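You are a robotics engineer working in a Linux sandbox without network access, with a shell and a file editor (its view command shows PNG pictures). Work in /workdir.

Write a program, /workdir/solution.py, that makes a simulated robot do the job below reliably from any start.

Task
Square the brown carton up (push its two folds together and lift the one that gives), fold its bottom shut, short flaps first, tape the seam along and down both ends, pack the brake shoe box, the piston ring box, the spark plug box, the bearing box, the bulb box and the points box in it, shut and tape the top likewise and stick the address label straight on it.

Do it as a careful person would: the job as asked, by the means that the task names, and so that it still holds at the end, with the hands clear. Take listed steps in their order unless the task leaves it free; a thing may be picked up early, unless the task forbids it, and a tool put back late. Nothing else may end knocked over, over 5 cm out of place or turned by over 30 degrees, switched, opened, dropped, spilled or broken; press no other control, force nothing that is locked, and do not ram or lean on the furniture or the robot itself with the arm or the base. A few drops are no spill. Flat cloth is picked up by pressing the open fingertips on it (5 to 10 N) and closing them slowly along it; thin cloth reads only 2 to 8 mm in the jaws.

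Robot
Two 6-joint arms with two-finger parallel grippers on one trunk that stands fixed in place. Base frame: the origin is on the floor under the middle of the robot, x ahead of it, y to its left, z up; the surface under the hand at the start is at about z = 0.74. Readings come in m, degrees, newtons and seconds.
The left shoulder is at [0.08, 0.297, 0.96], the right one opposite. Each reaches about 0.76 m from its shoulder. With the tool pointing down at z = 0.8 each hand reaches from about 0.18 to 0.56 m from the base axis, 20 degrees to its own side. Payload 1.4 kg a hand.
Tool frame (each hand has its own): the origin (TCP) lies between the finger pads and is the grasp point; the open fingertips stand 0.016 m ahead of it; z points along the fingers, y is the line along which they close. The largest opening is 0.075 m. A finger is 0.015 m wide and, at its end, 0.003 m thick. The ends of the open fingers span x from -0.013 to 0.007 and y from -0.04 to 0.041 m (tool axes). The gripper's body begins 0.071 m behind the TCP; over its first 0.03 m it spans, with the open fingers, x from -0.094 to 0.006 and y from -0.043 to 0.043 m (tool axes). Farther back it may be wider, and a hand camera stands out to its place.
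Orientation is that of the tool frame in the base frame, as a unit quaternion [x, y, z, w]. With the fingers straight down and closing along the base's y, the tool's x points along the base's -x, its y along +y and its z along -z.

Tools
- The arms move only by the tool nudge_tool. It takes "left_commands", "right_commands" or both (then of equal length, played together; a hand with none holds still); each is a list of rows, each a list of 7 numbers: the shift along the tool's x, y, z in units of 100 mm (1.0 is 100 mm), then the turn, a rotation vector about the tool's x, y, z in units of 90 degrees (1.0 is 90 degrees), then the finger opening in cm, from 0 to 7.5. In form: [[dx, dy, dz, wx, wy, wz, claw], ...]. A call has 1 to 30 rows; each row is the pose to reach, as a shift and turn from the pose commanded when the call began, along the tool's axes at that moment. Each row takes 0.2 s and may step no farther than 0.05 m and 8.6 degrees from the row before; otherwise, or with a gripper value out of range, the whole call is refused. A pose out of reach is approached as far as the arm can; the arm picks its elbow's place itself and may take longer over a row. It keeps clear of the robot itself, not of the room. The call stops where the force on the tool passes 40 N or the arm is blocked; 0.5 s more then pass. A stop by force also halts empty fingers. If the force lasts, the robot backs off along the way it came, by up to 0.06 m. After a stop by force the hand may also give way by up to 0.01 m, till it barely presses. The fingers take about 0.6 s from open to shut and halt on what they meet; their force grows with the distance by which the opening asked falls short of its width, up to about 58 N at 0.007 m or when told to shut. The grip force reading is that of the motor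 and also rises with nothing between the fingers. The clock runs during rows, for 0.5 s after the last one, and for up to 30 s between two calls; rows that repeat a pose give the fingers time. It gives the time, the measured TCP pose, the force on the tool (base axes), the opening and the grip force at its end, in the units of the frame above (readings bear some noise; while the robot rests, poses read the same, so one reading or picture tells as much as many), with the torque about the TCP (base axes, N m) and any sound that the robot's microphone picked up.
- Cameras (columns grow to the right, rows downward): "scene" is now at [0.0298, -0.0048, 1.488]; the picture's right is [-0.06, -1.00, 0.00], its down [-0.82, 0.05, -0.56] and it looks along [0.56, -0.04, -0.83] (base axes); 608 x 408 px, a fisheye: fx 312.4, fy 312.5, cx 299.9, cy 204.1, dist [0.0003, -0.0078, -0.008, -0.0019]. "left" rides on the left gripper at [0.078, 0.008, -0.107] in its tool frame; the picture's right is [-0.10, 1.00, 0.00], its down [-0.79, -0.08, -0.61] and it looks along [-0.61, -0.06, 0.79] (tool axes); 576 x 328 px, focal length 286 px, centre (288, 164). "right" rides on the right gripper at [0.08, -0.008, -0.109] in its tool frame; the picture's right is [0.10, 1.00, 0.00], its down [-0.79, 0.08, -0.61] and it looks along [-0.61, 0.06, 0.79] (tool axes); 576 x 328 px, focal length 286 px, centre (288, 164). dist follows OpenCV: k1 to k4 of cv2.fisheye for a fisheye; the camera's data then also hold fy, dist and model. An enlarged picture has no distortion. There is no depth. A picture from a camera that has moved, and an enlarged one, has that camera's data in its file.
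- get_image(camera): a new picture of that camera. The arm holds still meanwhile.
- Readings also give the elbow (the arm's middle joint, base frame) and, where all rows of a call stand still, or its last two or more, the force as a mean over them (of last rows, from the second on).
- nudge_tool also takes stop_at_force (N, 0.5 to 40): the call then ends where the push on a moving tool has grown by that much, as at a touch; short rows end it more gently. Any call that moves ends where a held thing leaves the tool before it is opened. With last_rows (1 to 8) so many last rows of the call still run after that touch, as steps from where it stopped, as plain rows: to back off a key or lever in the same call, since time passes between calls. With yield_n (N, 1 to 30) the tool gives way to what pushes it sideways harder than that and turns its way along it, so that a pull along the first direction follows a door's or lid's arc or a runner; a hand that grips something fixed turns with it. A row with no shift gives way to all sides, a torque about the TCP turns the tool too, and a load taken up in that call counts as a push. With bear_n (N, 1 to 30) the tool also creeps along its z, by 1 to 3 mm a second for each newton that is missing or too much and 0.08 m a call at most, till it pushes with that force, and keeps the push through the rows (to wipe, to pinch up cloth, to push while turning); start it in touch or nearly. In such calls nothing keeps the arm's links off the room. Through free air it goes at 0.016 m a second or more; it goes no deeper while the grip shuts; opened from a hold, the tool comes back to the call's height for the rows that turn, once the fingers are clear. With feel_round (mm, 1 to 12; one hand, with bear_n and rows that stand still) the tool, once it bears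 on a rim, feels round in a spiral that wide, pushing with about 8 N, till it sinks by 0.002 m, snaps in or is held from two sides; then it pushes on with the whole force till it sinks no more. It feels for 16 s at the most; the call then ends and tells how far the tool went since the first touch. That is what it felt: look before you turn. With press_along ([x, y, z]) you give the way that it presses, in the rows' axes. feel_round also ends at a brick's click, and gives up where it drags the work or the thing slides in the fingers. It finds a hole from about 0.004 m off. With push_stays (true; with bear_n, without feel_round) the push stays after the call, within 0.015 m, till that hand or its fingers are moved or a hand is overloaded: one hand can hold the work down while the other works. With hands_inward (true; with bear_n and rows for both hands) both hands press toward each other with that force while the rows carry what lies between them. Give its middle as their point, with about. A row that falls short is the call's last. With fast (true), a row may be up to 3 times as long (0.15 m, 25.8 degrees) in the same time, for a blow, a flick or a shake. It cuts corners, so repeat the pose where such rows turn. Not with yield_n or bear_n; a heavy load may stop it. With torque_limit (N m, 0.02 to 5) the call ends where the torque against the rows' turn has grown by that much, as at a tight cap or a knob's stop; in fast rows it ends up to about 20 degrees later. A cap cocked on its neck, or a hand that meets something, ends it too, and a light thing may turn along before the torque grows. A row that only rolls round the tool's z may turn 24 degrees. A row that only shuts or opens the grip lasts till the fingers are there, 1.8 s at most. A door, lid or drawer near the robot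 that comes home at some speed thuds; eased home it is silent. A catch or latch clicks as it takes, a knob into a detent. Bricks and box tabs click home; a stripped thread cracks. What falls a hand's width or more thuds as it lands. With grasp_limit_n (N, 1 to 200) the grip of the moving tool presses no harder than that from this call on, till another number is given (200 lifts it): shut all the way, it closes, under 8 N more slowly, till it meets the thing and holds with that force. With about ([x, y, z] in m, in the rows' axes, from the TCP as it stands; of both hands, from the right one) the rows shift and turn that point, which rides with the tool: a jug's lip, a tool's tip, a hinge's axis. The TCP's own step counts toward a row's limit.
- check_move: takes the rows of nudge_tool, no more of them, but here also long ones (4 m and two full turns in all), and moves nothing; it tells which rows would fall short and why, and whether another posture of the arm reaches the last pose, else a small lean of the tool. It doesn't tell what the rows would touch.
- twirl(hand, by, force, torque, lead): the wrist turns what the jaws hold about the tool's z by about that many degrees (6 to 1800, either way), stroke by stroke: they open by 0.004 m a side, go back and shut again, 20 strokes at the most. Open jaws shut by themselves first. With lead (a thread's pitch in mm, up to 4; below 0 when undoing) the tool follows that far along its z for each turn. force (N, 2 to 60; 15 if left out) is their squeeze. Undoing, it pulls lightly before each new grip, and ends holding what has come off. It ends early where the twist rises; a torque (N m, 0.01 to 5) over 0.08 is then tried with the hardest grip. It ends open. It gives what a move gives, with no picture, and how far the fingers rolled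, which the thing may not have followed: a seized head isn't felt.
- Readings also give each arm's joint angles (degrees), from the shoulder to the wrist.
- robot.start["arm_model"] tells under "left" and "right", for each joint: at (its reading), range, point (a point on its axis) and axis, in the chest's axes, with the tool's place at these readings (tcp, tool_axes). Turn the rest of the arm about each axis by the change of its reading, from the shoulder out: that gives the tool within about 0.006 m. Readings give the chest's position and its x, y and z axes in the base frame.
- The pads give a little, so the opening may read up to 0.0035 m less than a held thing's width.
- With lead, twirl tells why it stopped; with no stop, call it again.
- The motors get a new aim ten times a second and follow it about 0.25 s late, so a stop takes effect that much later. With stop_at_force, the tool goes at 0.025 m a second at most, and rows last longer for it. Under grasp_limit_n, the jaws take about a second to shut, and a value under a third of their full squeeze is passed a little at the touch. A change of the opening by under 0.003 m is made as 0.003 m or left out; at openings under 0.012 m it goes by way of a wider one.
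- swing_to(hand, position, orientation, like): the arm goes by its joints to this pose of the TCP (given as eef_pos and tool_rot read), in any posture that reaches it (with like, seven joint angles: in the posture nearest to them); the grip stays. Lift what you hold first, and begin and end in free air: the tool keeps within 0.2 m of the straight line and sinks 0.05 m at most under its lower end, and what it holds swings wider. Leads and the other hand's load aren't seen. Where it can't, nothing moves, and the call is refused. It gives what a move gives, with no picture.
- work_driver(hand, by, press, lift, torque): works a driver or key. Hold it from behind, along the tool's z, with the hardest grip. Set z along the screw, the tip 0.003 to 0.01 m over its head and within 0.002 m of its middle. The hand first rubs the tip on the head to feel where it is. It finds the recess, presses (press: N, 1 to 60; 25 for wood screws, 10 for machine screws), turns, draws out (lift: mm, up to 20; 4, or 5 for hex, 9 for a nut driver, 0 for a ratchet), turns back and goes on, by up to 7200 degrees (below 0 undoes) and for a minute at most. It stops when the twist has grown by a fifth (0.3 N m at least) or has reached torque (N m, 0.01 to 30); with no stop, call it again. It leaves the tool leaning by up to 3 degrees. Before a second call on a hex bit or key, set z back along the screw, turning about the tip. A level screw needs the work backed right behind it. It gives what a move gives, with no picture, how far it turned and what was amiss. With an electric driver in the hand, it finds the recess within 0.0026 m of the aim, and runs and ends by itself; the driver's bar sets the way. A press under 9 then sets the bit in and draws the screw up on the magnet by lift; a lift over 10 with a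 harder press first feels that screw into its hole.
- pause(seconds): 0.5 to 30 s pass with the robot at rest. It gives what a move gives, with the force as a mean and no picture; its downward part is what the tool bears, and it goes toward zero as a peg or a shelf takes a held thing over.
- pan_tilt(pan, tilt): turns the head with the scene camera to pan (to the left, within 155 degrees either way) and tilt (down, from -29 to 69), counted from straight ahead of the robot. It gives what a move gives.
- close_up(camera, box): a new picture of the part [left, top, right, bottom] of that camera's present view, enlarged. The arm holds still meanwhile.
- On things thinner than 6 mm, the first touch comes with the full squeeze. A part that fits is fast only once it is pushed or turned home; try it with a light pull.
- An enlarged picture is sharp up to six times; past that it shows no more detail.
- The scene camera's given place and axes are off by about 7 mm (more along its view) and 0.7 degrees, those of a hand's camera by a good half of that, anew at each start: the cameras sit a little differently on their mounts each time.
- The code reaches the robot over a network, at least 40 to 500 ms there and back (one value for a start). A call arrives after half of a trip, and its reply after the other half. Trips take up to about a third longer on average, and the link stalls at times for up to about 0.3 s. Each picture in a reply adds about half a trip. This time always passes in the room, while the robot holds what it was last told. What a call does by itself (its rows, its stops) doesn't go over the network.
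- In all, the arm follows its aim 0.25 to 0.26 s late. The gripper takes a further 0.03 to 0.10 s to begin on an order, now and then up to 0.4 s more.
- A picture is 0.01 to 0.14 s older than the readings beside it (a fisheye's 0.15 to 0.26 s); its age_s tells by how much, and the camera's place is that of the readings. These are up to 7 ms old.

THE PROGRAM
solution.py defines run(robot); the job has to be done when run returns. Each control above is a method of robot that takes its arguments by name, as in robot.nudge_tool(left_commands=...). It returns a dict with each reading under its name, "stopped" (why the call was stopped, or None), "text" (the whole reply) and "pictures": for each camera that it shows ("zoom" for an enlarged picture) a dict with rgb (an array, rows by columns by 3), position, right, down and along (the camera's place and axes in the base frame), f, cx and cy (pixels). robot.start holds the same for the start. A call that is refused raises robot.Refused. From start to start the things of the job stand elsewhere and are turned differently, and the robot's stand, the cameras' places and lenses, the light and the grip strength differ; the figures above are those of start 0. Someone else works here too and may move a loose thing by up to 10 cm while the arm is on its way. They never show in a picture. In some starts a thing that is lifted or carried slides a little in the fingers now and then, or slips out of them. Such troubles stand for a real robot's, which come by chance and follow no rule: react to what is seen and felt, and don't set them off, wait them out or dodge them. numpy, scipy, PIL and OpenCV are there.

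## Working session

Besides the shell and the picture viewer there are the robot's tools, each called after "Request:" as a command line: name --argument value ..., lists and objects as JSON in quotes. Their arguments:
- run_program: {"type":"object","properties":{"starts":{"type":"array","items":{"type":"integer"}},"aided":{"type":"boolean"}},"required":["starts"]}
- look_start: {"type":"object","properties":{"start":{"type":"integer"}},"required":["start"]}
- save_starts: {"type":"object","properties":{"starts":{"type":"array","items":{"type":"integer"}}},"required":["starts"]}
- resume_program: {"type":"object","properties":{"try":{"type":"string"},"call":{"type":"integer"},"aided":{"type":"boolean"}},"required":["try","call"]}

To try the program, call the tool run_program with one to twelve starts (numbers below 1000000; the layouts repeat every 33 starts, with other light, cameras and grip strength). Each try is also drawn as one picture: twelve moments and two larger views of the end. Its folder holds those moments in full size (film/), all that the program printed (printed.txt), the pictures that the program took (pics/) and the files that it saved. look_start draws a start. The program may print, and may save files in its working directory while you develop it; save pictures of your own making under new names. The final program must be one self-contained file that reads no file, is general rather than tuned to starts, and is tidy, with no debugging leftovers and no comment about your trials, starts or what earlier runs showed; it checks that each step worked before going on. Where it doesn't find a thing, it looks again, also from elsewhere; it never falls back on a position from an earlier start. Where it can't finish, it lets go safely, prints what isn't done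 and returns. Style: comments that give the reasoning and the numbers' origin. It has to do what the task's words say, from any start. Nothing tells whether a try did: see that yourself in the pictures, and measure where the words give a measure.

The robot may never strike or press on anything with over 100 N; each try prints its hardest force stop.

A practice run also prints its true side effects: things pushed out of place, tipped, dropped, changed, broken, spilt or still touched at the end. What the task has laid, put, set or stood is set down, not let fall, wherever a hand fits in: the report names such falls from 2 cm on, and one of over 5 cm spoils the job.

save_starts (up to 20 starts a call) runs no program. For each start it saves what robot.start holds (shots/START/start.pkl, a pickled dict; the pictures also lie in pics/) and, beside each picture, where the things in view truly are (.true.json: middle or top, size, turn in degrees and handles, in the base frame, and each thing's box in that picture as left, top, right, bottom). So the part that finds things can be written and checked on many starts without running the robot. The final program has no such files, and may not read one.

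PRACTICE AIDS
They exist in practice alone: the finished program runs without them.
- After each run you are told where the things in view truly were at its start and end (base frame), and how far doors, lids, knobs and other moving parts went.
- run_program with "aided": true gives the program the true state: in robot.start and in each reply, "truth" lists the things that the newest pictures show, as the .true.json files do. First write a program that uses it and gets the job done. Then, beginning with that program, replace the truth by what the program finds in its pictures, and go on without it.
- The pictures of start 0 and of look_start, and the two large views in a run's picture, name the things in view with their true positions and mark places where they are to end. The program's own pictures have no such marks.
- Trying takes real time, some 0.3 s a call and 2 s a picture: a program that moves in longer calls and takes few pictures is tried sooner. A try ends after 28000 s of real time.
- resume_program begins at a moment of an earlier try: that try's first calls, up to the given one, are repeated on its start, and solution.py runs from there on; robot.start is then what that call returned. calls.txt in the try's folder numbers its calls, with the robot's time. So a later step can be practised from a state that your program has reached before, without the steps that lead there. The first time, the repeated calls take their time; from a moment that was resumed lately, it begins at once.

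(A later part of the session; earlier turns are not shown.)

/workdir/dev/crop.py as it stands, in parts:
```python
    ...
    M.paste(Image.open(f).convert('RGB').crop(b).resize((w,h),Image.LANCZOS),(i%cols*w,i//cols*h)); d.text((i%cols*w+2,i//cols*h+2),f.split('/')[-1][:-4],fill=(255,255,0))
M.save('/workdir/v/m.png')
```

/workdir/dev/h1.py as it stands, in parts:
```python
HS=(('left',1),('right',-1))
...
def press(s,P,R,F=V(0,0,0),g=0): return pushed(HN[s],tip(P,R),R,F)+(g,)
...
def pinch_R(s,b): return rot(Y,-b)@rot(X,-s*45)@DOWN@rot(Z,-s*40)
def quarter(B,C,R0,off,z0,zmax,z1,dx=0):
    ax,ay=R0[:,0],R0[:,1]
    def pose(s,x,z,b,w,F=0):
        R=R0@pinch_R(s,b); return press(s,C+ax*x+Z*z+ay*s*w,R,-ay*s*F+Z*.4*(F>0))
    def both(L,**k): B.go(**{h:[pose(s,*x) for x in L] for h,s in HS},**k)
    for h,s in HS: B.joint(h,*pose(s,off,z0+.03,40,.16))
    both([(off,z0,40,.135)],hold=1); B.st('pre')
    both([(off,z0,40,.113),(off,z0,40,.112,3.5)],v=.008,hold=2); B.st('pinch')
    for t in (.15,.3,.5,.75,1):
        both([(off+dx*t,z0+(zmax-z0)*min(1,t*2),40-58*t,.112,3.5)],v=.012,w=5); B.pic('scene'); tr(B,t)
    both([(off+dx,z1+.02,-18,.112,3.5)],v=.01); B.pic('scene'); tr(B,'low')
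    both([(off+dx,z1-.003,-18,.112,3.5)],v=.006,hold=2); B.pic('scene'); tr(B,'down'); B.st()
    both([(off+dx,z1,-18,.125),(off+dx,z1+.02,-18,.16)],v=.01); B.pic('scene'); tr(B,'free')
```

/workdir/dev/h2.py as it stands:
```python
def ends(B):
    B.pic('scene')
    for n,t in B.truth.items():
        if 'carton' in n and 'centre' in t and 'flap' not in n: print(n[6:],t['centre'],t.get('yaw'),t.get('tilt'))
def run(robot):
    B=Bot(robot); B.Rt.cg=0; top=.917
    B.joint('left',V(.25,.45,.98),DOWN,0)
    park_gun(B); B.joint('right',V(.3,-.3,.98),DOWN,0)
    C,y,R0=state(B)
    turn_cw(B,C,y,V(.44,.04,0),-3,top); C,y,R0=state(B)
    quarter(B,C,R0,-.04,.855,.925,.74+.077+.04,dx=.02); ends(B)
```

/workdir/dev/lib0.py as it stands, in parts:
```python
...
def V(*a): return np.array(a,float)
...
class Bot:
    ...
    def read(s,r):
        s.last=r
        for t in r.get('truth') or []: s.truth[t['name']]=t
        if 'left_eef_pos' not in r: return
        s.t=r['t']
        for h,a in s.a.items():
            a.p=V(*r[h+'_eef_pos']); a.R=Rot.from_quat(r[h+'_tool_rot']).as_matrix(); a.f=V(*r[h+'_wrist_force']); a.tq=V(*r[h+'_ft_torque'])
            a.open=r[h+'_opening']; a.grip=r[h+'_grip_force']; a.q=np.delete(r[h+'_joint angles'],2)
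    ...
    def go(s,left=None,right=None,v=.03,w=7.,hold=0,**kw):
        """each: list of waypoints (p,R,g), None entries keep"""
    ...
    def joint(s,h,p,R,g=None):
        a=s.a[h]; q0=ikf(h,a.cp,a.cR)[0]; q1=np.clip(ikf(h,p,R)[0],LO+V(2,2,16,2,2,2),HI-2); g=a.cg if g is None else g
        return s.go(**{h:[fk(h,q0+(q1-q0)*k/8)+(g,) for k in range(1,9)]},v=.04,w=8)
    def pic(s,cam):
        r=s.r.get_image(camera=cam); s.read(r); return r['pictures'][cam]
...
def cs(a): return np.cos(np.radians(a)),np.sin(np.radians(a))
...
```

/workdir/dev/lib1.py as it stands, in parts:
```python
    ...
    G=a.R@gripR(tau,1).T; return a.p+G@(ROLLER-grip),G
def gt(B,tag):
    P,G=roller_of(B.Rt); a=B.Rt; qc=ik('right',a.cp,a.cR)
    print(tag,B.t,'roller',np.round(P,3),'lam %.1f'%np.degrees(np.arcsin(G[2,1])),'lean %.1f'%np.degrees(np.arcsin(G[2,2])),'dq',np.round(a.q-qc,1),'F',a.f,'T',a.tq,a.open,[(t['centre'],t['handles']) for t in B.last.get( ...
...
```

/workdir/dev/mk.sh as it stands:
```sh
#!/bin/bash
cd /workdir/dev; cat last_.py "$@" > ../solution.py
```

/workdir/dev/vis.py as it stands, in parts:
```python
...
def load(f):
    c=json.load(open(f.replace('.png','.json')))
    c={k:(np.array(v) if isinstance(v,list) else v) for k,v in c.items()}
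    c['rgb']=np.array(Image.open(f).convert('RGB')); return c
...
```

Request:
resume_program --try "036_start6" --call 208 --aided true

```text
start 6: the program ran to its end; ended at 437 s after 36 calls; force stops 0; side effects: none; picture: runs/041_start6/film.png
truly, at the start (base frame, m): brown carton middle [0.428, 0.005, 0.742], turned -90.0 degrees; brake shoe box middle [0.633, 0.356, 0.758], turned 139.0 degrees; brown carton inside top [0.383, 0.005, 0.818], turned -90.0 degrees; piston ring box middle [0.319, 0.185, 0.749], turned -45.0 degrees; spark plug box middle [0.647, 0.238, 0.753], turned -120.0 degrees; bearing box middle [0.596, -0.023, 0.751], turned -162.0 degrees; bulb box middle [0.289, 0.289, 0.759], turned -14.0 degrees; points box middle [0.382, 0.402, 0.752], turned -140.0 degrees; address label middle [0.543, -0.475, 0.815], turned -90.0 degrees; brown carton back bottom flap middle [0.339, -0.145, 0.751], turned to 0.0 degrees (shut 90.0, open 0.0); brown carton front bottom flap middle [0.339, 0.005, 0.742], turned to 0.0 degrees (shut 90.0, open 0.0); brown carton left bottom flap middle [0.343, 0.04, 0.748], turned to 0.0 degrees (shut 90.0, open 0.0); brown carton left wall middle [0.428, 0.04, 0.748], turned to 2.0 degrees (shut 90.0, open 0.0); brown carton back wall middle [0.428, -0.145, 0.751], turned to 178.0 degrees (shut 90.0, open 0.0); brown carton left top flap middle [0.513, 0.04, 0.748], turned to 0.0 degrees (shut 90.0, open 0.0); brown carton front top flap middle [0.517, 0.005, 0.742], turned to 0.0 degrees (shut 90.0, open 0.0)
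truly, at the end (base frame, m): brown carton middle [0.356, 0.058, 0.895], turned -81.0 degrees; brake shoe box middle [0.633, 0.356, 0.758], turned 139.0 degrees; piston ring box middle [0.318, 0.215, 0.749], turned -48.0 degrees; spark plug box middle [0.647, 0.238, 0.753], turned -120.0 degrees; bearing box middle [0.596, -0.023, 0.751], turned -162.0 degrees; bulb box middle [0.289, 0.289, 0.759], turned -14.0 degrees; points box middle [0.382, 0.402, 0.752], turned -140.0 degrees; address label middle [0.543, -0.475, 0.815], turned -90.0 degrees; brown carton left bottom flap middle [0.391, 0.134, 0.82], turned to 90.7 degrees (shut 90.0, open 0.0); brown carton left wall middle [0.339, 0.165, 0.818], turned to 87.4 degrees (shut 90.0, open 0.0); brown carton right wall middle [0.374, -0.056, 0.818], turned to 87.4 degrees (shut 90.0, open 0.0); brown carton right bottom flap middle [0.415, -0.011, 0.817], turned to 89.9 degrees (shut 90.0, open 0.0); brown carton front bottom flap middle [0.406, 0.066, 0.857], turned to 90.2 degrees (shut 90.0, open 0.0); brown carton right top flap middle [0.29, -0.069, 0.819], turned to -0.0 degrees (shut 90.0, open 0.0); brown carton left top flap middle [0.256, 0.151, 0.818], turned to 1.1 degrees (shut 90.0, open 0.0); brown carton back bottom flap middle [0.407, 0.059, 0.78], turned to 90.2 degrees (shut 90.0, open 0.0)
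truly, parts that move: brown carton back bottom flap turns from 90 (shut) to 0 (open) degrees: 0 at the start, 0 to 90.3 on the way, 90.2 at the end; brown carton front bottom flap turns from 90 (shut) to 0 (open) degrees: 0 at the start, 0 to 90.2 on the way, 90.2 at the end; brown carton left bottom flap turns from 90 (shut) to 0 (open) degrees: 0 at the start, 0 to 92.3 on the way, 90.7 at the end; brown carton left wall turns from 90 (shut) to 0 (open) degrees: 2 at the start, 2 to 87.5 on the way, 87.4 at the end; brown carton back wall turns from 90 (shut) to 0 (open) degrees: 178 at the start, 92.6 to 178 on the way, 92.6 at the end; brown carton left top flap turns from 90 (shut) to 0 (open) degrees: 0 at the start, 0 to 1.2 on the way, 1.1 at the end; brown carton front top flap turns from 90 (shut) to 0 (open) degrees: 0 at the start, 0 to 0.9 on the way, 0.9 at the end; brown carton right bottom flap turns from 90 (shut) to 0 (open) degrees: 90 at the start, 89.9 to 90 on the way, 89.9 at the end
above 386.0 roller [ 0.342 -0.475  0.797] lam -1.4 lean 85.3 dq [-0.2 -0.4  1.1 -0.2 -4.6 -0.7] F [ 0.6  0.  -1.3] T [0.31 0.19 0.04] 0.0218 [([0.364, -0.333, 0.818], [[0.334, -0.243, 0.823]])]
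down 388.9 roller [ 0.343 -0.481  0.755] lam -1.4 lean 87.5 dq [-0.  -0.8  0.9  0.9 -2.2 -0.6] F [ 0.3 -0.8  0.1] T [ 0.01  0.18 -0.06] 0.0218 [([0.365, -0.339, 0.77], [[0.334, -0.249, 0.771]])]
 396.2 C[0.39, -0.036, 0.866] y-20.0 t90 fbf=90.2 ftf=0.9 lbf=92.3 rbf=90
 414.3 C[0.358, 0.04, 0.866] y-87.0 t90 lw=87.4 rw=87.4 lbf=92.2 rbf=89.9 ltf=1.2 bbf=90.2 fbf=90.2 bw=92.6
pre t=420.6 l p=[0.3803 0.1896 0.869 ] err=[0.8 2.  5.3] rerr=[-0.5 -0.4 -0.4] F=[0.6 0.8 2.2] T=[ 0.    0.02 -0.03] op=0.0 gr=40.4
pre t=420.6 r p=[ 0.3903 -0.1064  0.8701] err=[-4.5 -1.8  6.4] rerr=[ 0.7 -0.3  0.8] F=[ 0.2 -2.1  0.8] T=[0.02 0.06 0.07] op=0.0 gr=43.8
pinch t=422.7 l p=[0.3837 0.1677 0.8685] err=[ 6.9 11.8 -1.5] rerr=[ 1.2 -0.5  1.9] F=[-0.3  4.7  1.6] T=[ 0.01  0.06 -0.07] op=0.0 gr=40.7
pinch t=422.7 r p=[ 0.3891 -0.0847  0.8665] err=[ -0.3 -12.7  -5.1] rerr=[-1.5  0.6 -1.8] F=[-1.4 -4.8  1. ] T=[-0.01  0.02  0.05] op=0.0 gr=44.3
0.15 423.9 C[0.358, 0.041, 0.88] y-87.0 t95 lw=87.4 rw=87.4 lbf=92.2 rbf=89.9 ltf=1.2 fbf=90.2 ftf=0.9 bbf=90.2
0.3 425.3 C[0.368, 0.041, 0.915] y-87.0 t111 lw=87.4 rw=87.4 lbf=92.2 rbf=89.9 ltf=1.2 fbf=90.2 ftf=0.9 bbf=90.2
0.5 426.9 C[0.356, 0.058, 0.895] y-81.0 t180 lbf=90.7 rw=87.4 fbf=90.2 lw=87.4 rbf=89.9 rtf=-0 ftf=0.9 ltf=1.1
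0.75 428.5 C[0.356, 0.058, 0.895] y-81.0 t180 lbf=90.7 fbf=90.2 rw=87.4 lw=87.4 rbf=89.9 rtf=-0 ftf=0.9 ltf=1.1
1 430.0 C[0.356, 0.058, 0.895] y-81.0 t180 lbf=90.7 fbf=90.2 rw=87.4 rbf=89.9 lw=87.4 rtf=-0 ftf=0.9 bbf=90.2 ltf=1.1
low 432.0 C[0.356, 0.058, 0.895] y-81.0 t180 lbf=90.7 rw=87.4 rbf=89.9 fbf=90.2 lw=87.4 rtf=-0 bbf=90.2 ltf=1.1 ftf=0.9
down 434.2 C[0.356, 0.058, 0.895] y-81.0 t180 lbf=90.7 rw=87.4 rbf=89.9 lw=87.4 fbf=90.2 bbf=90.2 rtf=-0 ltf=1.1 bw=92.6
 t=434.2 l p=[0.413  0.16   0.8765] err=[1.3 3.1 4.8] rerr=[ 0.1 -0.7 -0.1] F=[1.1 0.3 1.6] T=[ 0.06  0.04 -0.03] op=0.0 gr=41.1
 t=434.2 r p=[ 0.4201 -0.071   0.8793] err=[-2.9 -1.2  7.2] rerr=[-0.3 -0.5  0.5] F=[0.5 0.1 1.5] T=[-0.08  0.06  0.01] op=0.0 gr=44.2
free 436.8 C[0.356, 0.058, 0.895] y-81.0 t180 lbf=90.7 lw=87.4 rw=87.4 rbf=89.9 fbf=90.2 rtf=-0 ltf=1.1 bbf=90.2
carton [0.356, 0.058, 0.895] -81.0 180
carton back wall [0.357, 0.051, 0.742] None None
carton left wall [0.339, 0.165, 0.818] None None
carton right wall [0.374, -0.056, 0.818] None None
```

```bash
cd /workdir/dev; python3 - <<'E'
s=open('h1.py').read()
s=s[:s.index('def quarter')]+'''def quarter(B,C,R0,off,z0,zmax,z1,dx=0,F=6,n=14):
    ax,ay=R0[:,0],R0[:,1]
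    def pose(s,x,z,b,w,F=0):
        R=R0@pinch_R(s,b); return press(s,C+ax*x+Z*z+ay*s*w,R,-ay*s*F+Z*.4*(F>0))
    def both(L,**k): B.go(**{h:[pose(s,*x) for x in L] for h,s in HS},**k)
    def show(t):
        B.pic('scene'); T=B.truth['brown carton']; o=''
        for h,s in HS:
            w=V(*B.truth['brown carton %s wall'%h]['centre']); a=B.a[h]; d=(a.p+a.R[:,2]*.016-w); c,sn=cs(T['tilt']-TL); x,z=d@ax,d[2]
            o+=' %s %d,%d,%d F%.1f'%(h[0],(x*c-z*sn)*1e3,(x*sn+z*c)*1e3,d@ay*s*1e3,a.f@ay*s)
        print(t,T['centre'],T['yaw'],T['tilt'],o)
    TL=B.truth['brown carton']['tilt']
    for h,s in HS: B.joint(h,*pose(s,off,z0+.03,40,.16))
    both([(off,z0,40,.135)],hold=1)
    both([(off,z0,40,.113),(off,z0,40,.112,F)],v=.008,hold=2); show('pinch')
    for t in np.arange(1,n+1)/n:
        both([(off+dx*t,z0+(zmax-z0)*np.sin(min(1,t*1.5)*np.pi/2),40-58*t,.112,F)],v=.006,w=3); show('%.2f'%t)
    both([(off+dx,z1+.02,-18,.112,F)],v=.01); show('low')
    both([(off+dx,z1-.003,-18,.112,F)],v=.006,hold=2); show('down')
    both([(off+dx,z1,-18,.125),(off+dx,z1+.02,-18,.16)],v=.01); show('free')
'''
open('h1.py','w').write(s)
E
sed -i "s/def gt(B,tag):/def gt(B,tag):\n    if QUIET: return/" lib1.py; echo "QUIET=1" >> lib1.py
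./mk.sh lib0.py lib1.py geo.py h1.py h2.py
```

```text
(no output)
```

Request:
resume_program --try "036_start6" --call 208 --aided true

```text
start 6: the program ran to its end; ended at 450 s after 55 calls; force stops 0; side effects: none; picture: runs/042_start6/film.png
truly, at the start (base frame, m): brown carton middle [0.428, 0.005, 0.742], turned -90.0 degrees; brake shoe box middle [0.633, 0.356, 0.758], turned 139.0 degrees; brown carton inside top [0.383, 0.005, 0.818], turned -90.0 degrees; piston ring box middle [0.319, 0.185, 0.749], turned -45.0 degrees; spark plug box middle [0.647, 0.238, 0.753], turned -120.0 degrees; bearing box middle [0.596, -0.023, 0.751], turned -162.0 degrees; bulb box middle [0.289, 0.289, 0.759], turned -14.0 degrees; points box middle [0.382, 0.402, 0.752], turned -140.0 degrees; address label middle [0.543, -0.475, 0.815], turned -90.0 degrees; brown carton back bottom flap middle [0.339, -0.145, 0.751], turned to 0.0 degrees (shut 90.0, open 0.0); brown carton front bottom flap middle [0.339, 0.005, 0.742], turned to 0.0 degrees (shut 90.0, open 0.0); brown carton left bottom flap middle [0.343, 0.04, 0.748], turned to 0.0 degrees (shut 90.0, open 0.0); brown carton left wall middle [0.428, 0.04, 0.748], turned to 2.0 degrees (shut 90.0, open 0.0); brown carton back wall middle [0.428, -0.145, 0.751], turned to 178.0 degrees (shut 90.0, open 0.0); brown carton left top flap middle [0.513, 0.04, 0.748], turned to 0.0 degrees (shut 90.0, open 0.0); brown carton front top flap middle [0.517, 0.005, 0.742], turned to 0.0 degrees (shut 90.0, open 0.0)
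truly, at the end (base frame, m): brown carton middle [0.394, 0.048, 0.895], turned -85.0 degrees; brake shoe box middle [0.633, 0.356, 0.758], turned 139.0 degrees; piston ring box middle [0.318, 0.215, 0.749], turned -48.0 degrees; spark plug box middle [0.647, 0.238, 0.753], turned -120.0 degrees; bearing box middle [0.596, -0.023, 0.751], turned -162.0 degrees; bulb box middle [0.289, 0.289, 0.759], turned -14.0 degrees; points box middle [0.382, 0.402, 0.752], turned -140.0 degrees; brown carton left wall middle [0.384, 0.156, 0.818], turned to 87.4 degrees (shut 90.0, open 0.0); brown carton right wall middle [0.404, -0.067, 0.818], turned to 87.4 degrees (shut 90.0, open 0.0); brown carton left top flap middle [0.3, 0.148, 0.818], turned to 1.2 degrees (shut 90.0, open 0.0); brown carton right bottom flap middle [0.447, -0.025, 0.817], turned to 89.9 degrees (shut 90.0, open 0.0); brown carton right top flap middle [0.319, -0.074, 0.819], turned to -0.0 degrees (shut 90.0, open 0.0); brown carton left bottom flap middle [0.434, 0.122, 0.82], turned to 90.7 degrees (shut 90.0, open 0.0); brown carton front bottom flap middle [0.444, 0.052, 0.857], turned to 90.2 degrees (shut 90.0, open 0.0); brown carton front top flap middle [0.305, 0.04, 0.895], turned to 0.9 degrees (shut 90.0, open 0.0); brown carton back bottom flap middle [0.445, 0.046, 0.78], turned to 90.2 degrees (shut 90.0, open 0.0)
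truly, parts that move: brown carton back bottom flap turns from 90 (shut) to 0 (open) degrees: 0 at the start, 0 to 90.3 on the way, 90.2 at the end; brown carton front bottom flap turns from 90 (shut) to 0 (open) degrees: 0 at the start, 0 to 90.2 on the way, 90.2 at the end; brown carton left bottom flap turns from 90 (shut) to 0 (open) degrees: 0 at the start, 0 to 92.3 on the way, 90.7 at the end; brown carton left wall turns from 90 (shut) to 0 (open) degrees: 2 at the start, 2 to 87.5 on the way, 87.4 at the end; brown carton back wall turns from 90 (shut) to 0 (open) degrees: 178 at the start, 92.6 to 178 on the way, 92.6 at the end; brown carton left top flap turns from 90 (shut) to 0 (open) degrees: 0 at the start, 0 to 1.2 on the way, 1.2 at the end; brown carton front top flap turns from 90 (shut) to 0 (open) degrees: 0 at the start, 0 to 0.9 on the way, 0.9 at the end; brown carton right bottom flap turns from 90 (shut) to 0 (open) degrees: 90 at the start, 89.9 to 90 on the way, 89.9 at the end
 396.2 C[0.39, -0.036, 0.866] y-20.0 t90 fbf=90.2 ftf=0.9 lbf=92.3 rbf=90
 414.3 C[0.336, 0.038, 0.866] y-82.0 t90 rw=87.4 rbf=89.9 lw=87.4 lbf=92.2 bw=92.6 bbf=90.2 ltf=1.2 fbf=90.2
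pinch [0.336, 0.04, 0.866] -83.0 90  l -38,-6,5 F8.3 r -43,-6,0 F8.6
0.07 [0.333, 0.039, 0.87] -82.0 91  l -38,-7,5 F6.9 r -43,-6,0 F6.7
0.14 [0.336, 0.04, 0.884] -83.0 97  l -38,-6,5 F7.8 r -43,-6,0 F6.9
0.21 [0.338, 0.041, 0.896] -82.0 102  l -38,-6,4 F5.3 r -42,-5,1 F5.6
0.29 [0.345, 0.042, 0.916] -83.0 113  l -38,-6,4 F5.7 r -42,-4,0 F5.6
0.36 [0.349, 0.043, 0.929] -83.0 122  l -39,-5,6 F5.5 r -42,-2,0 F4.8
0.43 [0.385, 0.045, 0.941] -86.0 162  l -35,23,3 F5.0 r -40,34,2 F4.7
0.50 [0.373, 0.045, 0.95] -85.0 169  l -41,-3,4 F4.0 r -49,0,1 F5.3
0.57 [0.377, 0.045, 0.954] -85.0 175  l -40,-2,4 F4.7 r -50,0,1 F6.0
0.64 [0.38, 0.046, 0.955] -84.0 175  l -41,-2,4 F5.1 r -51,1,1 F5.7
0.71 [0.382, 0.046, 0.954] -84.0 175  l -40,-2,4 F4.8 r -50,0,2 F6.2
0.79 [0.384, 0.046, 0.955] -85.0 175  l -40,-4,3 F5.0 r -51,0,1 F4.9
0.86 [0.384, 0.046, 0.956] -84.0 175  l -40,-4,4 F6.2 r -51,0,2 F6.8
0.93 [0.387, 0.046, 0.953] -85.0 175  l -41,-4,3 F5.7 r -52,0,2 F6.0
1.00 [0.389, 0.045, 0.954] -85.0 175  l -41,-5,3 F5.7 r -52,-1,3 F6.2
low [0.391, 0.045, 0.91] -85.0 174  l -40,-5,3 F8.0 r -52,-1,1 F6.0
down [0.394, 0.048, 0.895] -85.0 180  l -40,-5,5 F6.4 r -50,-1,0 F6.2
free [0.394, 0.048, 0.895] -85.0 180  l -54,-10,48 F-2.1 r -61,0,44 F-1.3
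carton [0.394, 0.048, 0.895] -85.0 180
carton back wall [0.487, 0.053, 0.857] None None
carton left wall [0.384, 0.156, 0.818] None None
carton right wall [0.404, -0.067, 0.818] None None
```

```bash
cd /workdir/dev; cat > lay.py <<'E'
import json,glob,numpy as np
def layout(s):
    T={}
    for f in sorted(glob.glob(f'/workdir/shots/{s}/pics/*.true.json')):
        d=json.load(open(f)); d=d if isinstance(d,list) else d.get('things',d)
        for t in d: T.setdefault(t['name'],t)
    return T
if __name__=='__main__':
    import pprint
    T=layout(0); 
    for n in T: print(n,{k:v for k,v in T[n].items() if k!='name'})
E
python3 lay.py | cut -c1-260; cat vis.py
```

```text
brown carton {'centre': [0.344, 0.078, 0.742], 'size': [0.22, 0.101, 0.004], 'yaw': -83.0, 'tilt': 0, 'foot_top_z': [0.74, 0.743], 'box': [87, 9, 248, 99]}
brake shoe box {'centre': [0.569, 0.407, 0.758], 'size': [0.11, 0.052, 0.036], 'yaw': 79.0, 'tilt': 0, 'foot_top_z': [0.74, 0.776], 'box': [357, 185, 368, 215]}
brown carton inside {'top': [0.299, 0.073, 0.818], 'size': [0.208, 0.138], 'yaw': -83.0}
piston ring box {'centre': [0.601, 0.225, 0.749], 'size': [0.056, 0.056, 0.018], 'yaw': -52.0, 'tilt': 0, 'foot_top_z': [0.74, 0.758], 'box': [263, 193, 309, 229]}
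spark plug box {'centre': [0.479, 0.257, 0.753], 'size': [0.09, 0.026, 0.026], 'yaw': 71.0, 'tilt': 0, 'foot_top_z': [0.74, 0.766], 'box': [269, 141, 334, 177]}
bearing box {'centre': [0.683, 0.36, 0.751], 'size': [0.054, 0.054, 0.022], 'yaw': 177.0, 'tilt': 0, 'foot_top_z': [0.74, 0.762], 'box': [343, 223, 372, 243]}
bulb box {'centre': [0.35, 0.361, 0.759], 'size': [0.07, 0.04, 0.038], 'yaw': -169.0, 'tilt': 0, 'foot_top_z': [0.74, 0.778], 'box': [365, 29, 413, 109]}
points box {'centre': [0.346, 0.254, 0.752], 'size': [0.055, 0.038, 0.024], 'yaw': 110.0, 'tilt': 0, 'foot_top_z': [0.74, 0.764], 'box': [264, 42, 322, 98]}
address label {'centre': [0.535, -0.438, 0.815], 'size': [0.076, 0.114, 0.0], 'yaw': -96.0, 'tilt': 0, 'foot_top_z': [0.814, 0.816]}
brown carton back bottom flap {'centre': [0.273, -0.081, 0.751], 'handles': [[0.247, -0.12, 0.751]], 'moves': 'turns', 'axis': [0.12, -0.99, 0.0], 'pivot': [0.311, -0.077, 0.751], 'now': 0.0, 'shut_open': [90.0, 0.0], 'box': [0, 0, 84, 61]}
brown carton back wall {'centre': [0.361, -0.071, 0.751], 'moves': 'turns', 'axis': [-0.99, -0.12, 0.0], 'pivot': [0.374, -0.18, 0.749], 'now': 178.0, 'shut_open': [90.0, 0.0], 'box': [0, 41, 137, 145]}
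brown carton front bottom flap {'centre': [0.255, 0.068, 0.742], 'handles': [[0.222, 0.1, 0.742]], 'moves': 'turns', 'axis': [-0.12, 0.99, 0.0], 'pivot': [0.293, 0.072, 0.742], 'now': 0.0, 'shut_open': [90.0, 0.0], 'box': [58, 0, 217, 41]}
brown carton left bottom flap {'centre': [0.255, 0.103, 0.748], 'handles': [[0.228, 0.076, 0.749]], 'moves': 'turns', 'axis': [0.12, -0.99, 0.03], 'pivot': [0.293, 0.107, 0.748], 'now': 0.0, 'shut_open': [90.0, 0.0], 'box': [62, 0, 217, 45]}
brown carton left wall {'centre': [0.339, 0.113, 0.748], 'moves': 'turns', 'axis': [-0.99, -0.12, 0.0], 'pivot': [0.348, 0.038, 0.749], 'now': 2.0, 'shut_open': [90.0, 0.0], 'box': [89, 15, 247, 119]}
brown carton back top flap {'centre': [0.449, -0.06, 0.751], 'handles': [[0.479, -0.057, 0.751]], 'moves': 'turns', 'axis': [-0.12, 0.99, 0.0], 'pivot': [0.411, -0.065, 0.751], 'now': 0.0, 'shut_open': [90.0, 0.0], 'box': [0, 122, 162, 183]}
brown carton left top flap {'centre': [0.424, 0.123, 0.748], 'handles': [[0.453, 0.126, 0.748]], 'moves': 'turns', 'axis': [-0.12, 0.99, -0.03], 'pivot': [0.386, 0.118, 0.748], 'now': 0.0, 'shut_open': [90.0, 0.0], 'box': [137, 97, 259, 162]}
import json,numpy as np,cv2
from PIL import Image
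exec(open('/workdir/dev/lib0.py').read())
def load(f):
    c=json.load(open(f.replace('.png','.json')))
    c={k:(np.array(v) if isinstance(v,list) else v) for k,v in c.items()}
    c['rgb']=np.array(Image.open(f).convert('RGB')); return c
def rectify(c,z,o,yaw,ur,vr,res=.0004,grid=.02):
    u=np.arange(ur[1],ur[0],-res); v=np.arange(vr[1],vr[0],-res)
    U,W=np.meshgrid(u,v,indexing='ij'); R=rot(Z,yaw)
    P=np.array([o[0],o[1],z])+U[...,None]*R[:,0]+W[...,None]*R[:,1]
    m=project(P,c).astype(np.float32)
    im=cv2.remap(c['rgb'],m[...,0],m[...,1],cv2.INTER_CUBIC)
    if grid:
      for a in np.arange(np.ceil(ur[0]/grid),ur[1]/grid):
        r=int(round((ur[1]-a*grid)/res)); im[min(r,len(im)-1),::4]=(0,255,255); cv2.putText(im,'%d'%round(a*grid*1e3),(0,r),0,.35,(0,255,255))
      for a in np.arange(np.ceil(vr[0]/grid),vr[1]/grid):
        r=int(round((vr[1]-a*grid)/res)); im[::4,min(r,im.shape[1]-1)]=(0,255,255); cv2.putText(im,'%d'%round(a*grid*1e3),(r,10),0,.35,(0,255,255))
    return im
```

```bash
cd /workdir/dev; cat > t5.py <<'E'
from lay import *
import cv2
N=['brake shoe box','piston ring box','spark plug box','bearing box','bulb box','points box','address label','brown carton']
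im=np.full((6*230,6*260,3),255,'u1')
def px(p,s): return (int((s%6)*260+(0.7-p[1])*190),int((s//6)*230+(1.05-p[0])*220))
cols=[(255,0,0),(0,0,255),(0,200,230),(0,160,0),(120,120,120),(0,128,255),(0,0,0),(40,80,140)]
sizes=set()
for s in range(33):
    T=layout(s); o=''
    for n,c in zip(N,cols):
        if n not in T: o+=' [%s?]'%n[:6]; continue
        t=T[n]; p=np.array(t['centre'][:2]); a=np.radians(t['yaw']); u=np.array([np.cos(a),np.sin(a)]); v=np.array([-u[1],u[0]]); sz=t['size']; sizes.add((n,tuple(sz),t['centre'][2]))
        if n=='brown carton': p=p+.075*u; sz=(.37,.25)
        cv2.fillPoly(im,[np.array([px(p+u*sz[0]/2*i+v*sz[1]/2*j,s) for i,j in ((1,1),(1,-1),(-1,-1),(-1,1))])],c)
        o+=' %s(%.2f,%.2f)'%(n[:3],*p)
        if n=='address label': o+='%d'%t['yaw']
    for n,t in T.items():
        if n not in N and 'brown' not in n and 'centre' in t: cv2.circle(im,px(t['centre'],s),3,(255,0,255),-1)
    for y in (.3,-.3): cv2.circle(im,px((.06,y),s),3,(0,0,0),-1)
    cv2.putText(im,str(s),px((1,.65),s),0,.5,(0,0,0)); cv2.rectangle(im,px((1.04,.69),s),px((.02,-.66),s),(200,200,200))
    print(s,o)
print(sizes)
cv2.imwrite('/workdir/v/m.png',im)
E
python3 t5.py
```

```text
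0  bra(0.57,0.41) pis(0.60,0.23) spa(0.48,0.26) bea(0.68,0.36) bul(0.35,0.36) poi(0.35,0.25) add(0.54,-0.44)-96 bro(0.35,0.00)
1  bra(0.69,0.28) pis(0.56,0.12) spa(0.35,0.27) bea(0.58,0.39) bul(0.52,0.28) poi(0.45,0.14) add(0.59,-0.54)-99 bro(0.46,-0.11)
2  bra(0.73,0.26) pis(0.75,0.06) spa(0.49,0.28) bea(0.59,0.18) bul(0.47,0.19) poi(0.68,0.40) add(0.77,-0.43)-77 bro(0.47,-0.09)
3  bra(0.55,0.36) pis(0.59,-0.08) spa(0.57,0.10) bea(0.32,0.13) bul(0.38,0.27) poi(0.64,0.17) [addres?] bro(0.38,-0.14)
4  bra(0.72,0.49) pis(0.72,0.00) spa(0.58,0.33) bea(0.69,0.35) bul(0.42,0.50) poi(0.41,0.42) add(0.64,-0.33)-90 [brown ?]
5  bra(0.63,0.40) pis(0.70,0.11) spa(0.46,0.37) bea(0.36,0.40) bul(0.34,0.28) poi(0.64,0.24) add(0.60,-0.50)-92 [brown ?]
6  bra(0.63,0.36) pis(0.32,0.18) spa(0.65,0.24) bea(0.60,-0.02) bul(0.29,0.29) poi(0.38,0.40) add(0.54,-0.47)-90 bro(0.43,-0.07)
7  bra(0.67,0.36) pis(0.43,0.28) spa(0.41,0.17) bea(0.54,0.40) bul(0.46,0.39) poi(0.67,0.20) add(0.65,-0.49)-95 bro(0.49,-0.08)
8  bra(0.52,0.51) pis(0.51,0.29) spa(0.62,0.34) bea(0.48,0.37) bul(0.37,0.28) poi(0.26,0.29) [addres?] bro(0.45,0.00)
9  bra(0.59,0.46) pis(0.59,0.28) spa(0.51,0.54) bea(0.49,0.36) bul(0.35,0.50) poi(0.42,0.35) add(0.60,-0.38)-83 bro(0.46,0.07)
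10  bra(0.39,0.33) pis(0.56,0.27) spa(0.69,0.28) bea(0.67,0.41) bul(0.44,0.53) poi(0.51,0.41) add(0.69,-0.38)-90 bro(0.45,0.01)
11  bra(0.62,0.40) pis(0.65,0.24) spa(0.36,0.43) bea(0.52,0.32) bul(0.48,0.43) poi(0.33,0.27) add(0.59,-0.42)-90 bro(0.48,-0.02)
12  bra(0.70,0.34) pis(0.33,0.30) spa(0.44,0.35) bea(0.55,0.27) bul(0.44,0.26) poi(0.66,0.02) add(0.59,-0.44)-97 [brown ?]
13  bra(0.44,0.39) pis(0.56,0.24) spa(0.69,0.30) bea(0.32,0.16) bul(0.45,0.26) poi(0.54,0.13) [addres?] bro(0.40,-0.09)
14  bra(0.53,0.40) pis(0.52,0.31) spa(0.40,0.45) bea(0.61,0.11) bul(0.34,0.27) poi(0.70,0.33) add(0.46,-0.40)-85 bro(0.40,0.00)
15  bra(0.56,0.46) pis(0.52,0.35) spa(0.44,0.54) bea(0.31,0.49) bul(0.25,0.30) poi(0.43,0.38) add(0.56,-0.33)-107 bro(0.45,0.08)
16  bra(0.70,0.27) pis(0.66,0.14) spa(0.55,0.35) bea(0.64,0.37) bul(0.50,0.21) poi(0.50,0.45) add(0.59,-0.42)-90 bro(0.48,-0.02)
17  bra(0.65,0.41) pis(0.58,0.28) spa(0.75,0.40) bea(0.48,0.32) bul(0.40,0.30) poi(0.40,0.46) add(0.64,-0.38)-90 bro(0.53,0.03)
18  bra(0.61,0.23) pis(0.50,0.17) spa(0.33,0.18) bea(0.39,0.37) bul(0.38,0.29) poi(0.26,0.26) add(0.49,-0.47)-90 bro(0.38,-0.07)
19  bra(0.32,0.48) pis(0.35,0.25) spa(0.46,0.33) bea(0.65,0.32) bul(0.26,0.40) poi(0.56,0.23) add(0.51,-0.45)-94 bro(0.42,-0.02)
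20  bra(0.54,0.34) pis(0.50,0.22) spa(0.40,0.26) bea(0.55,0.10) bul(0.37,0.38) poi(0.25,0.19) add(0.62,-0.45)-52 bro(0.33,-0.08)
21  bra(0.61,0.51) pis(0.66,0.24) spa(0.49,0.46) bea(0.70,0.43) bul(0.36,0.43) poi(0.66,0.16) add(0.59,-0.33)-90 bro(0.48,0.08)
22  bra(0.65,0.41) pis(0.54,0.21) spa(0.36,0.54) bea(0.28,0.26) bul(0.41,0.35) poi(0.27,0.44) add(0.62,-0.34)-73 bro(0.34,0.01)
23  bra(0.53,0.28) pis(0.59,0.02) spa(0.34,0.35) bea(0.62,-0.10) bul(0.65,0.29) poi(0.59,0.11) add(0.53,-0.53)-88 bro(0.39,-0.09)
24  bra(0.49,0.43) pis(0.37,0.32) spa(0.51,0.25) bea(0.35,0.51) bul(0.63,0.45) poi(0.26,0.40) add(0.50,-0.40)-82 [brown ?]
25  bra(0.56,0.41) pis(0.71,0.29) spa(0.58,0.25) bea(0.35,0.37) bul(0.40,0.49) poi(0.43,0.38) add(0.59,-0.38)-90 [brown ?]
26  bra(0.57,0.23) pis(0.55,0.07) spa(0.41,0.29) bea(0.42,0.12) bul(0.29,0.28) poi(0.31,0.14) add(0.47,-0.54)-98 bro(0.35,-0.13)
27  bra(0.59,0.51) pis(0.65,0.37) spa(0.46,0.24) bea(0.59,0.23) bul(0.44,0.36) poi(0.55,0.34) add(0.69,-0.43)-97 bro(0.44,-0.03)
28  bra(0.41,0.15) pis(0.54,0.13) spa(0.49,0.34) bea(0.64,-0.15) bul(0.37,0.32) poi(0.30,0.18) add(0.56,-0.55)-77 bro(0.43,-0.13)
29  bra(0.46,0.31) pis(0.30,0.20) spa(0.56,0.11) bea(0.41,0.21) bul(0.28,0.33) poi(0.61,0.21) add(0.60,-0.50)-74 bro(0.41,-0.10)
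30  bra(0.35,0.32) pis(0.64,0.04) spa(0.53,0.39) bea(0.53,0.29) bul(0.49,0.15) poi(0.34,0.22) add(0.53,-0.48)-90 bro(0.38,-0.11)
31  bra(0.46,0.47) pis(0.68,0.44) spa(0.57,0.34) bea(0.46,0.35) bul(0.62,0.22) poi(0.38,0.25) add(0.66,-0.40)-82 bro(0.50,0.01)
32  bra(0.61,0.33) pis(0.66,-0.04) spa(0.41,0.15) bea(0.53,0.17) bul(0.37,0.29) poi(0.78,0.19) add(0.57,-0.55)-84 [brown ?]
{('spark plug box', (0.09, 0.026, 0.026), 0.753), ('piston ring box', (0.056, 0.056, 0.018), 0.749), ('brown carton', (0.22, 0.101, 0.004), 0.742), ('brake shoe box', (0.11, 0.052, 0.036), 0.758), ('address label', (0.076, 0.114, 0.0), 0.815), ('bearing box', (0.054, 0.054, 0.022), 0.751), ('points box', (0.055, 0.038, 0.024), 0.752), ('bulb box', (0.07, 0.04, 0.038), 0.759)}
```

View /workdir/v/m.png

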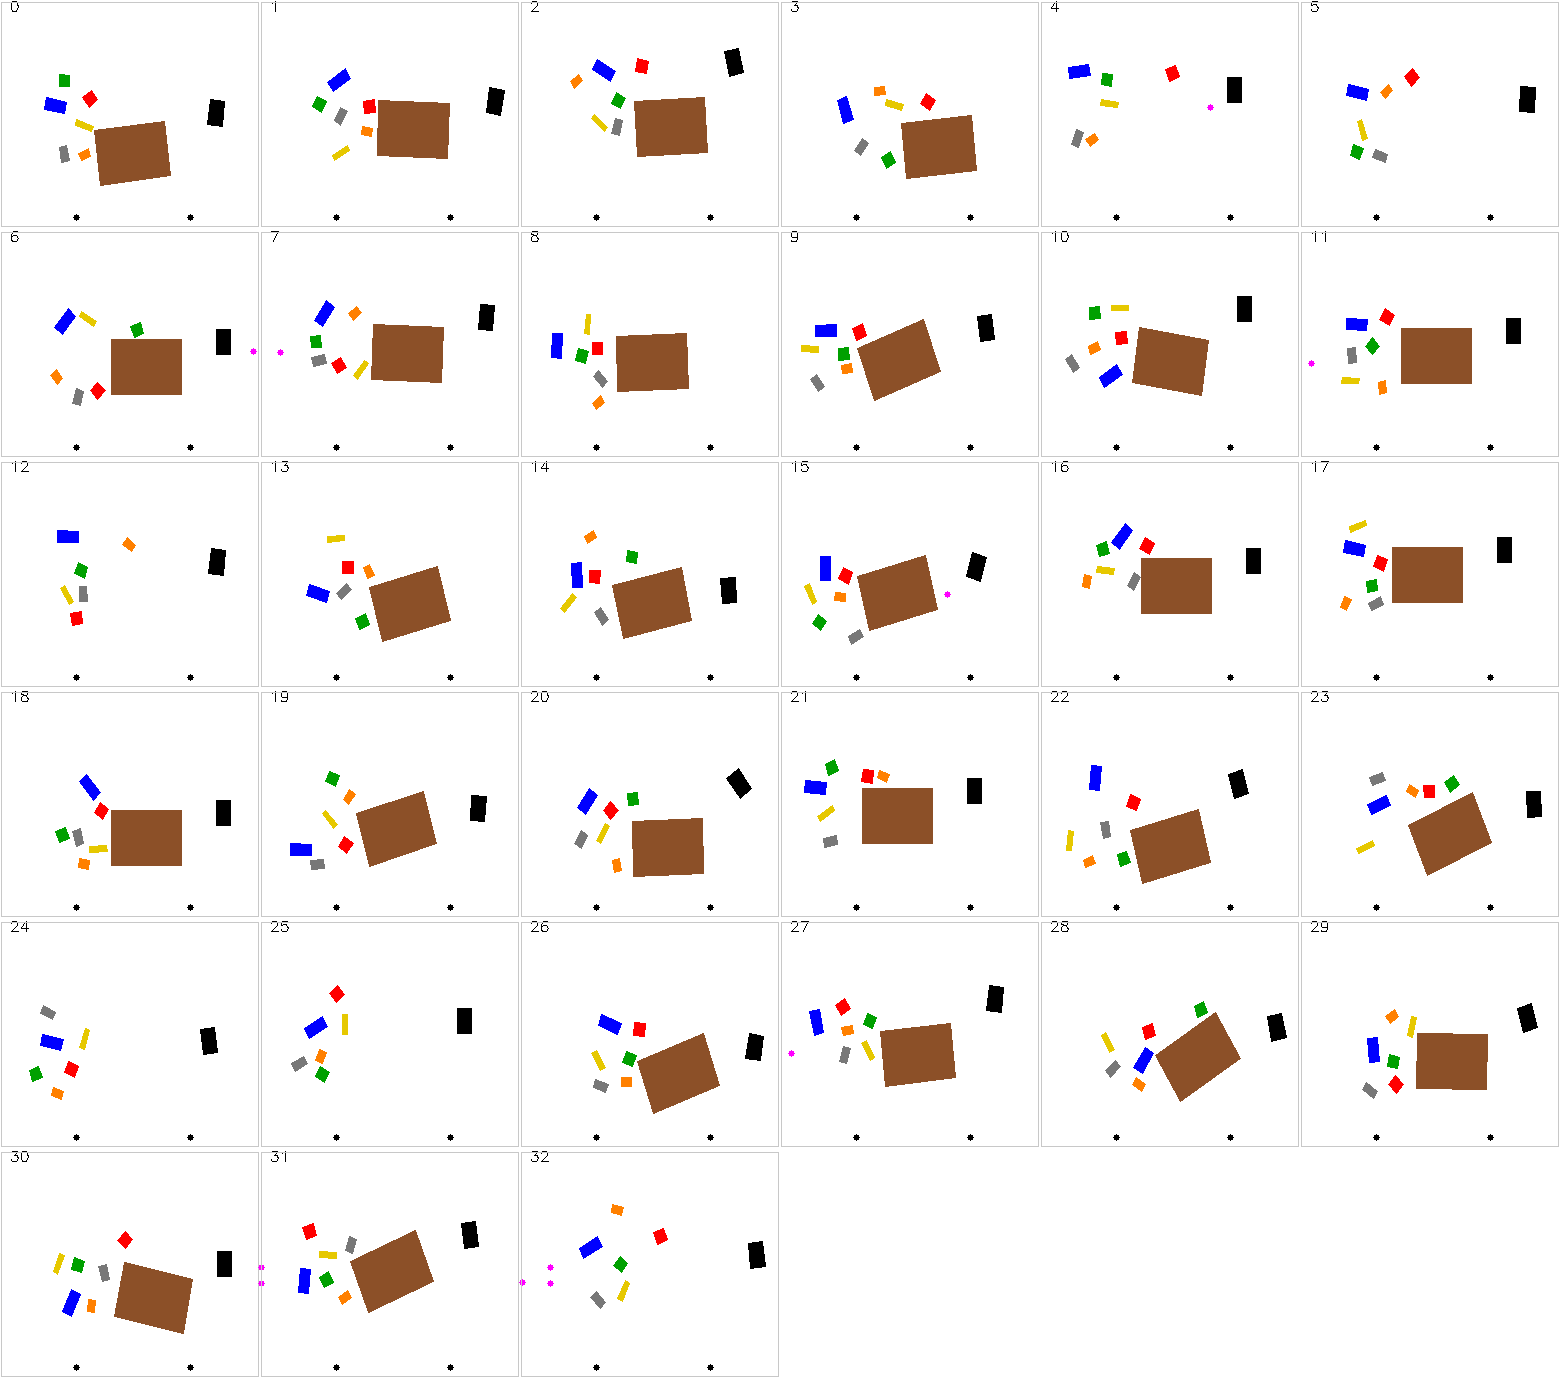

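```bash
cd /workdir/dev; ls ../shots/0/pics; cat mont.py; python3 mont.py 4 1920 $(for s in 0 1 2 3 4 5 7 8 9 10 11 12 13 14 15 16; do ls ../shots/$s/pics/*scene.png; done)
```

```text
000_left.json
000_left.png
000_left.true.json
000_right.json
000_right.png
000_right.true.json
000_scene.json
000_scene.png
000_scene.true.json
import sys
from PIL import Image,ImageDraw
def mont(files,out,cols=3,w=608):
    ims=[Image.open(f).convert('RGB') for f in files]
    ims=[i.resize((w,int(i.height*w/i.width)),Image.LANCZOS) if i.width!=w else i for i in ims]
    rows=[ims[i:i+cols] for i in range(0,len(ims),cols)]
    H=sum(max(i.height for i in r) for r in rows)
    M=Image.new('RGB',(w*min(cols,len(ims)),H));y=0;k=0;d=ImageDraw.Draw(M)
    for r in rows:
        for j,i in enumerate(r):
            M.paste(i,(j*w,y)); d.text((j*w+3,y+3),files[k].split('/')[-1][:-4],fill=(255,255,0));k+=1
        y+=max(i.height for i in r)
    M.save(out)
if __name__=='__main__':
    mont(sys.argv[3:],'/workdir/v/m.png',int(sys.argv[1]),int(sys.argv[2]))
```

View /workdir/v/m.png

```text
read_image /workdir/v/m.png failed: ret.returncode=1, ret.stderr=b'convert: the picture is 7680x5152 pixels; each side may be at most 4096\n'
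```

```bash
cd /workdir/dev; python3 mont.py 4 480 $(for s in 0 1 2 3 4 5 7 8 9 10 11 12 13 14 15 16; do ls ../shots/$s/pics/*scene.png; done)
```

```text
(no output)
```

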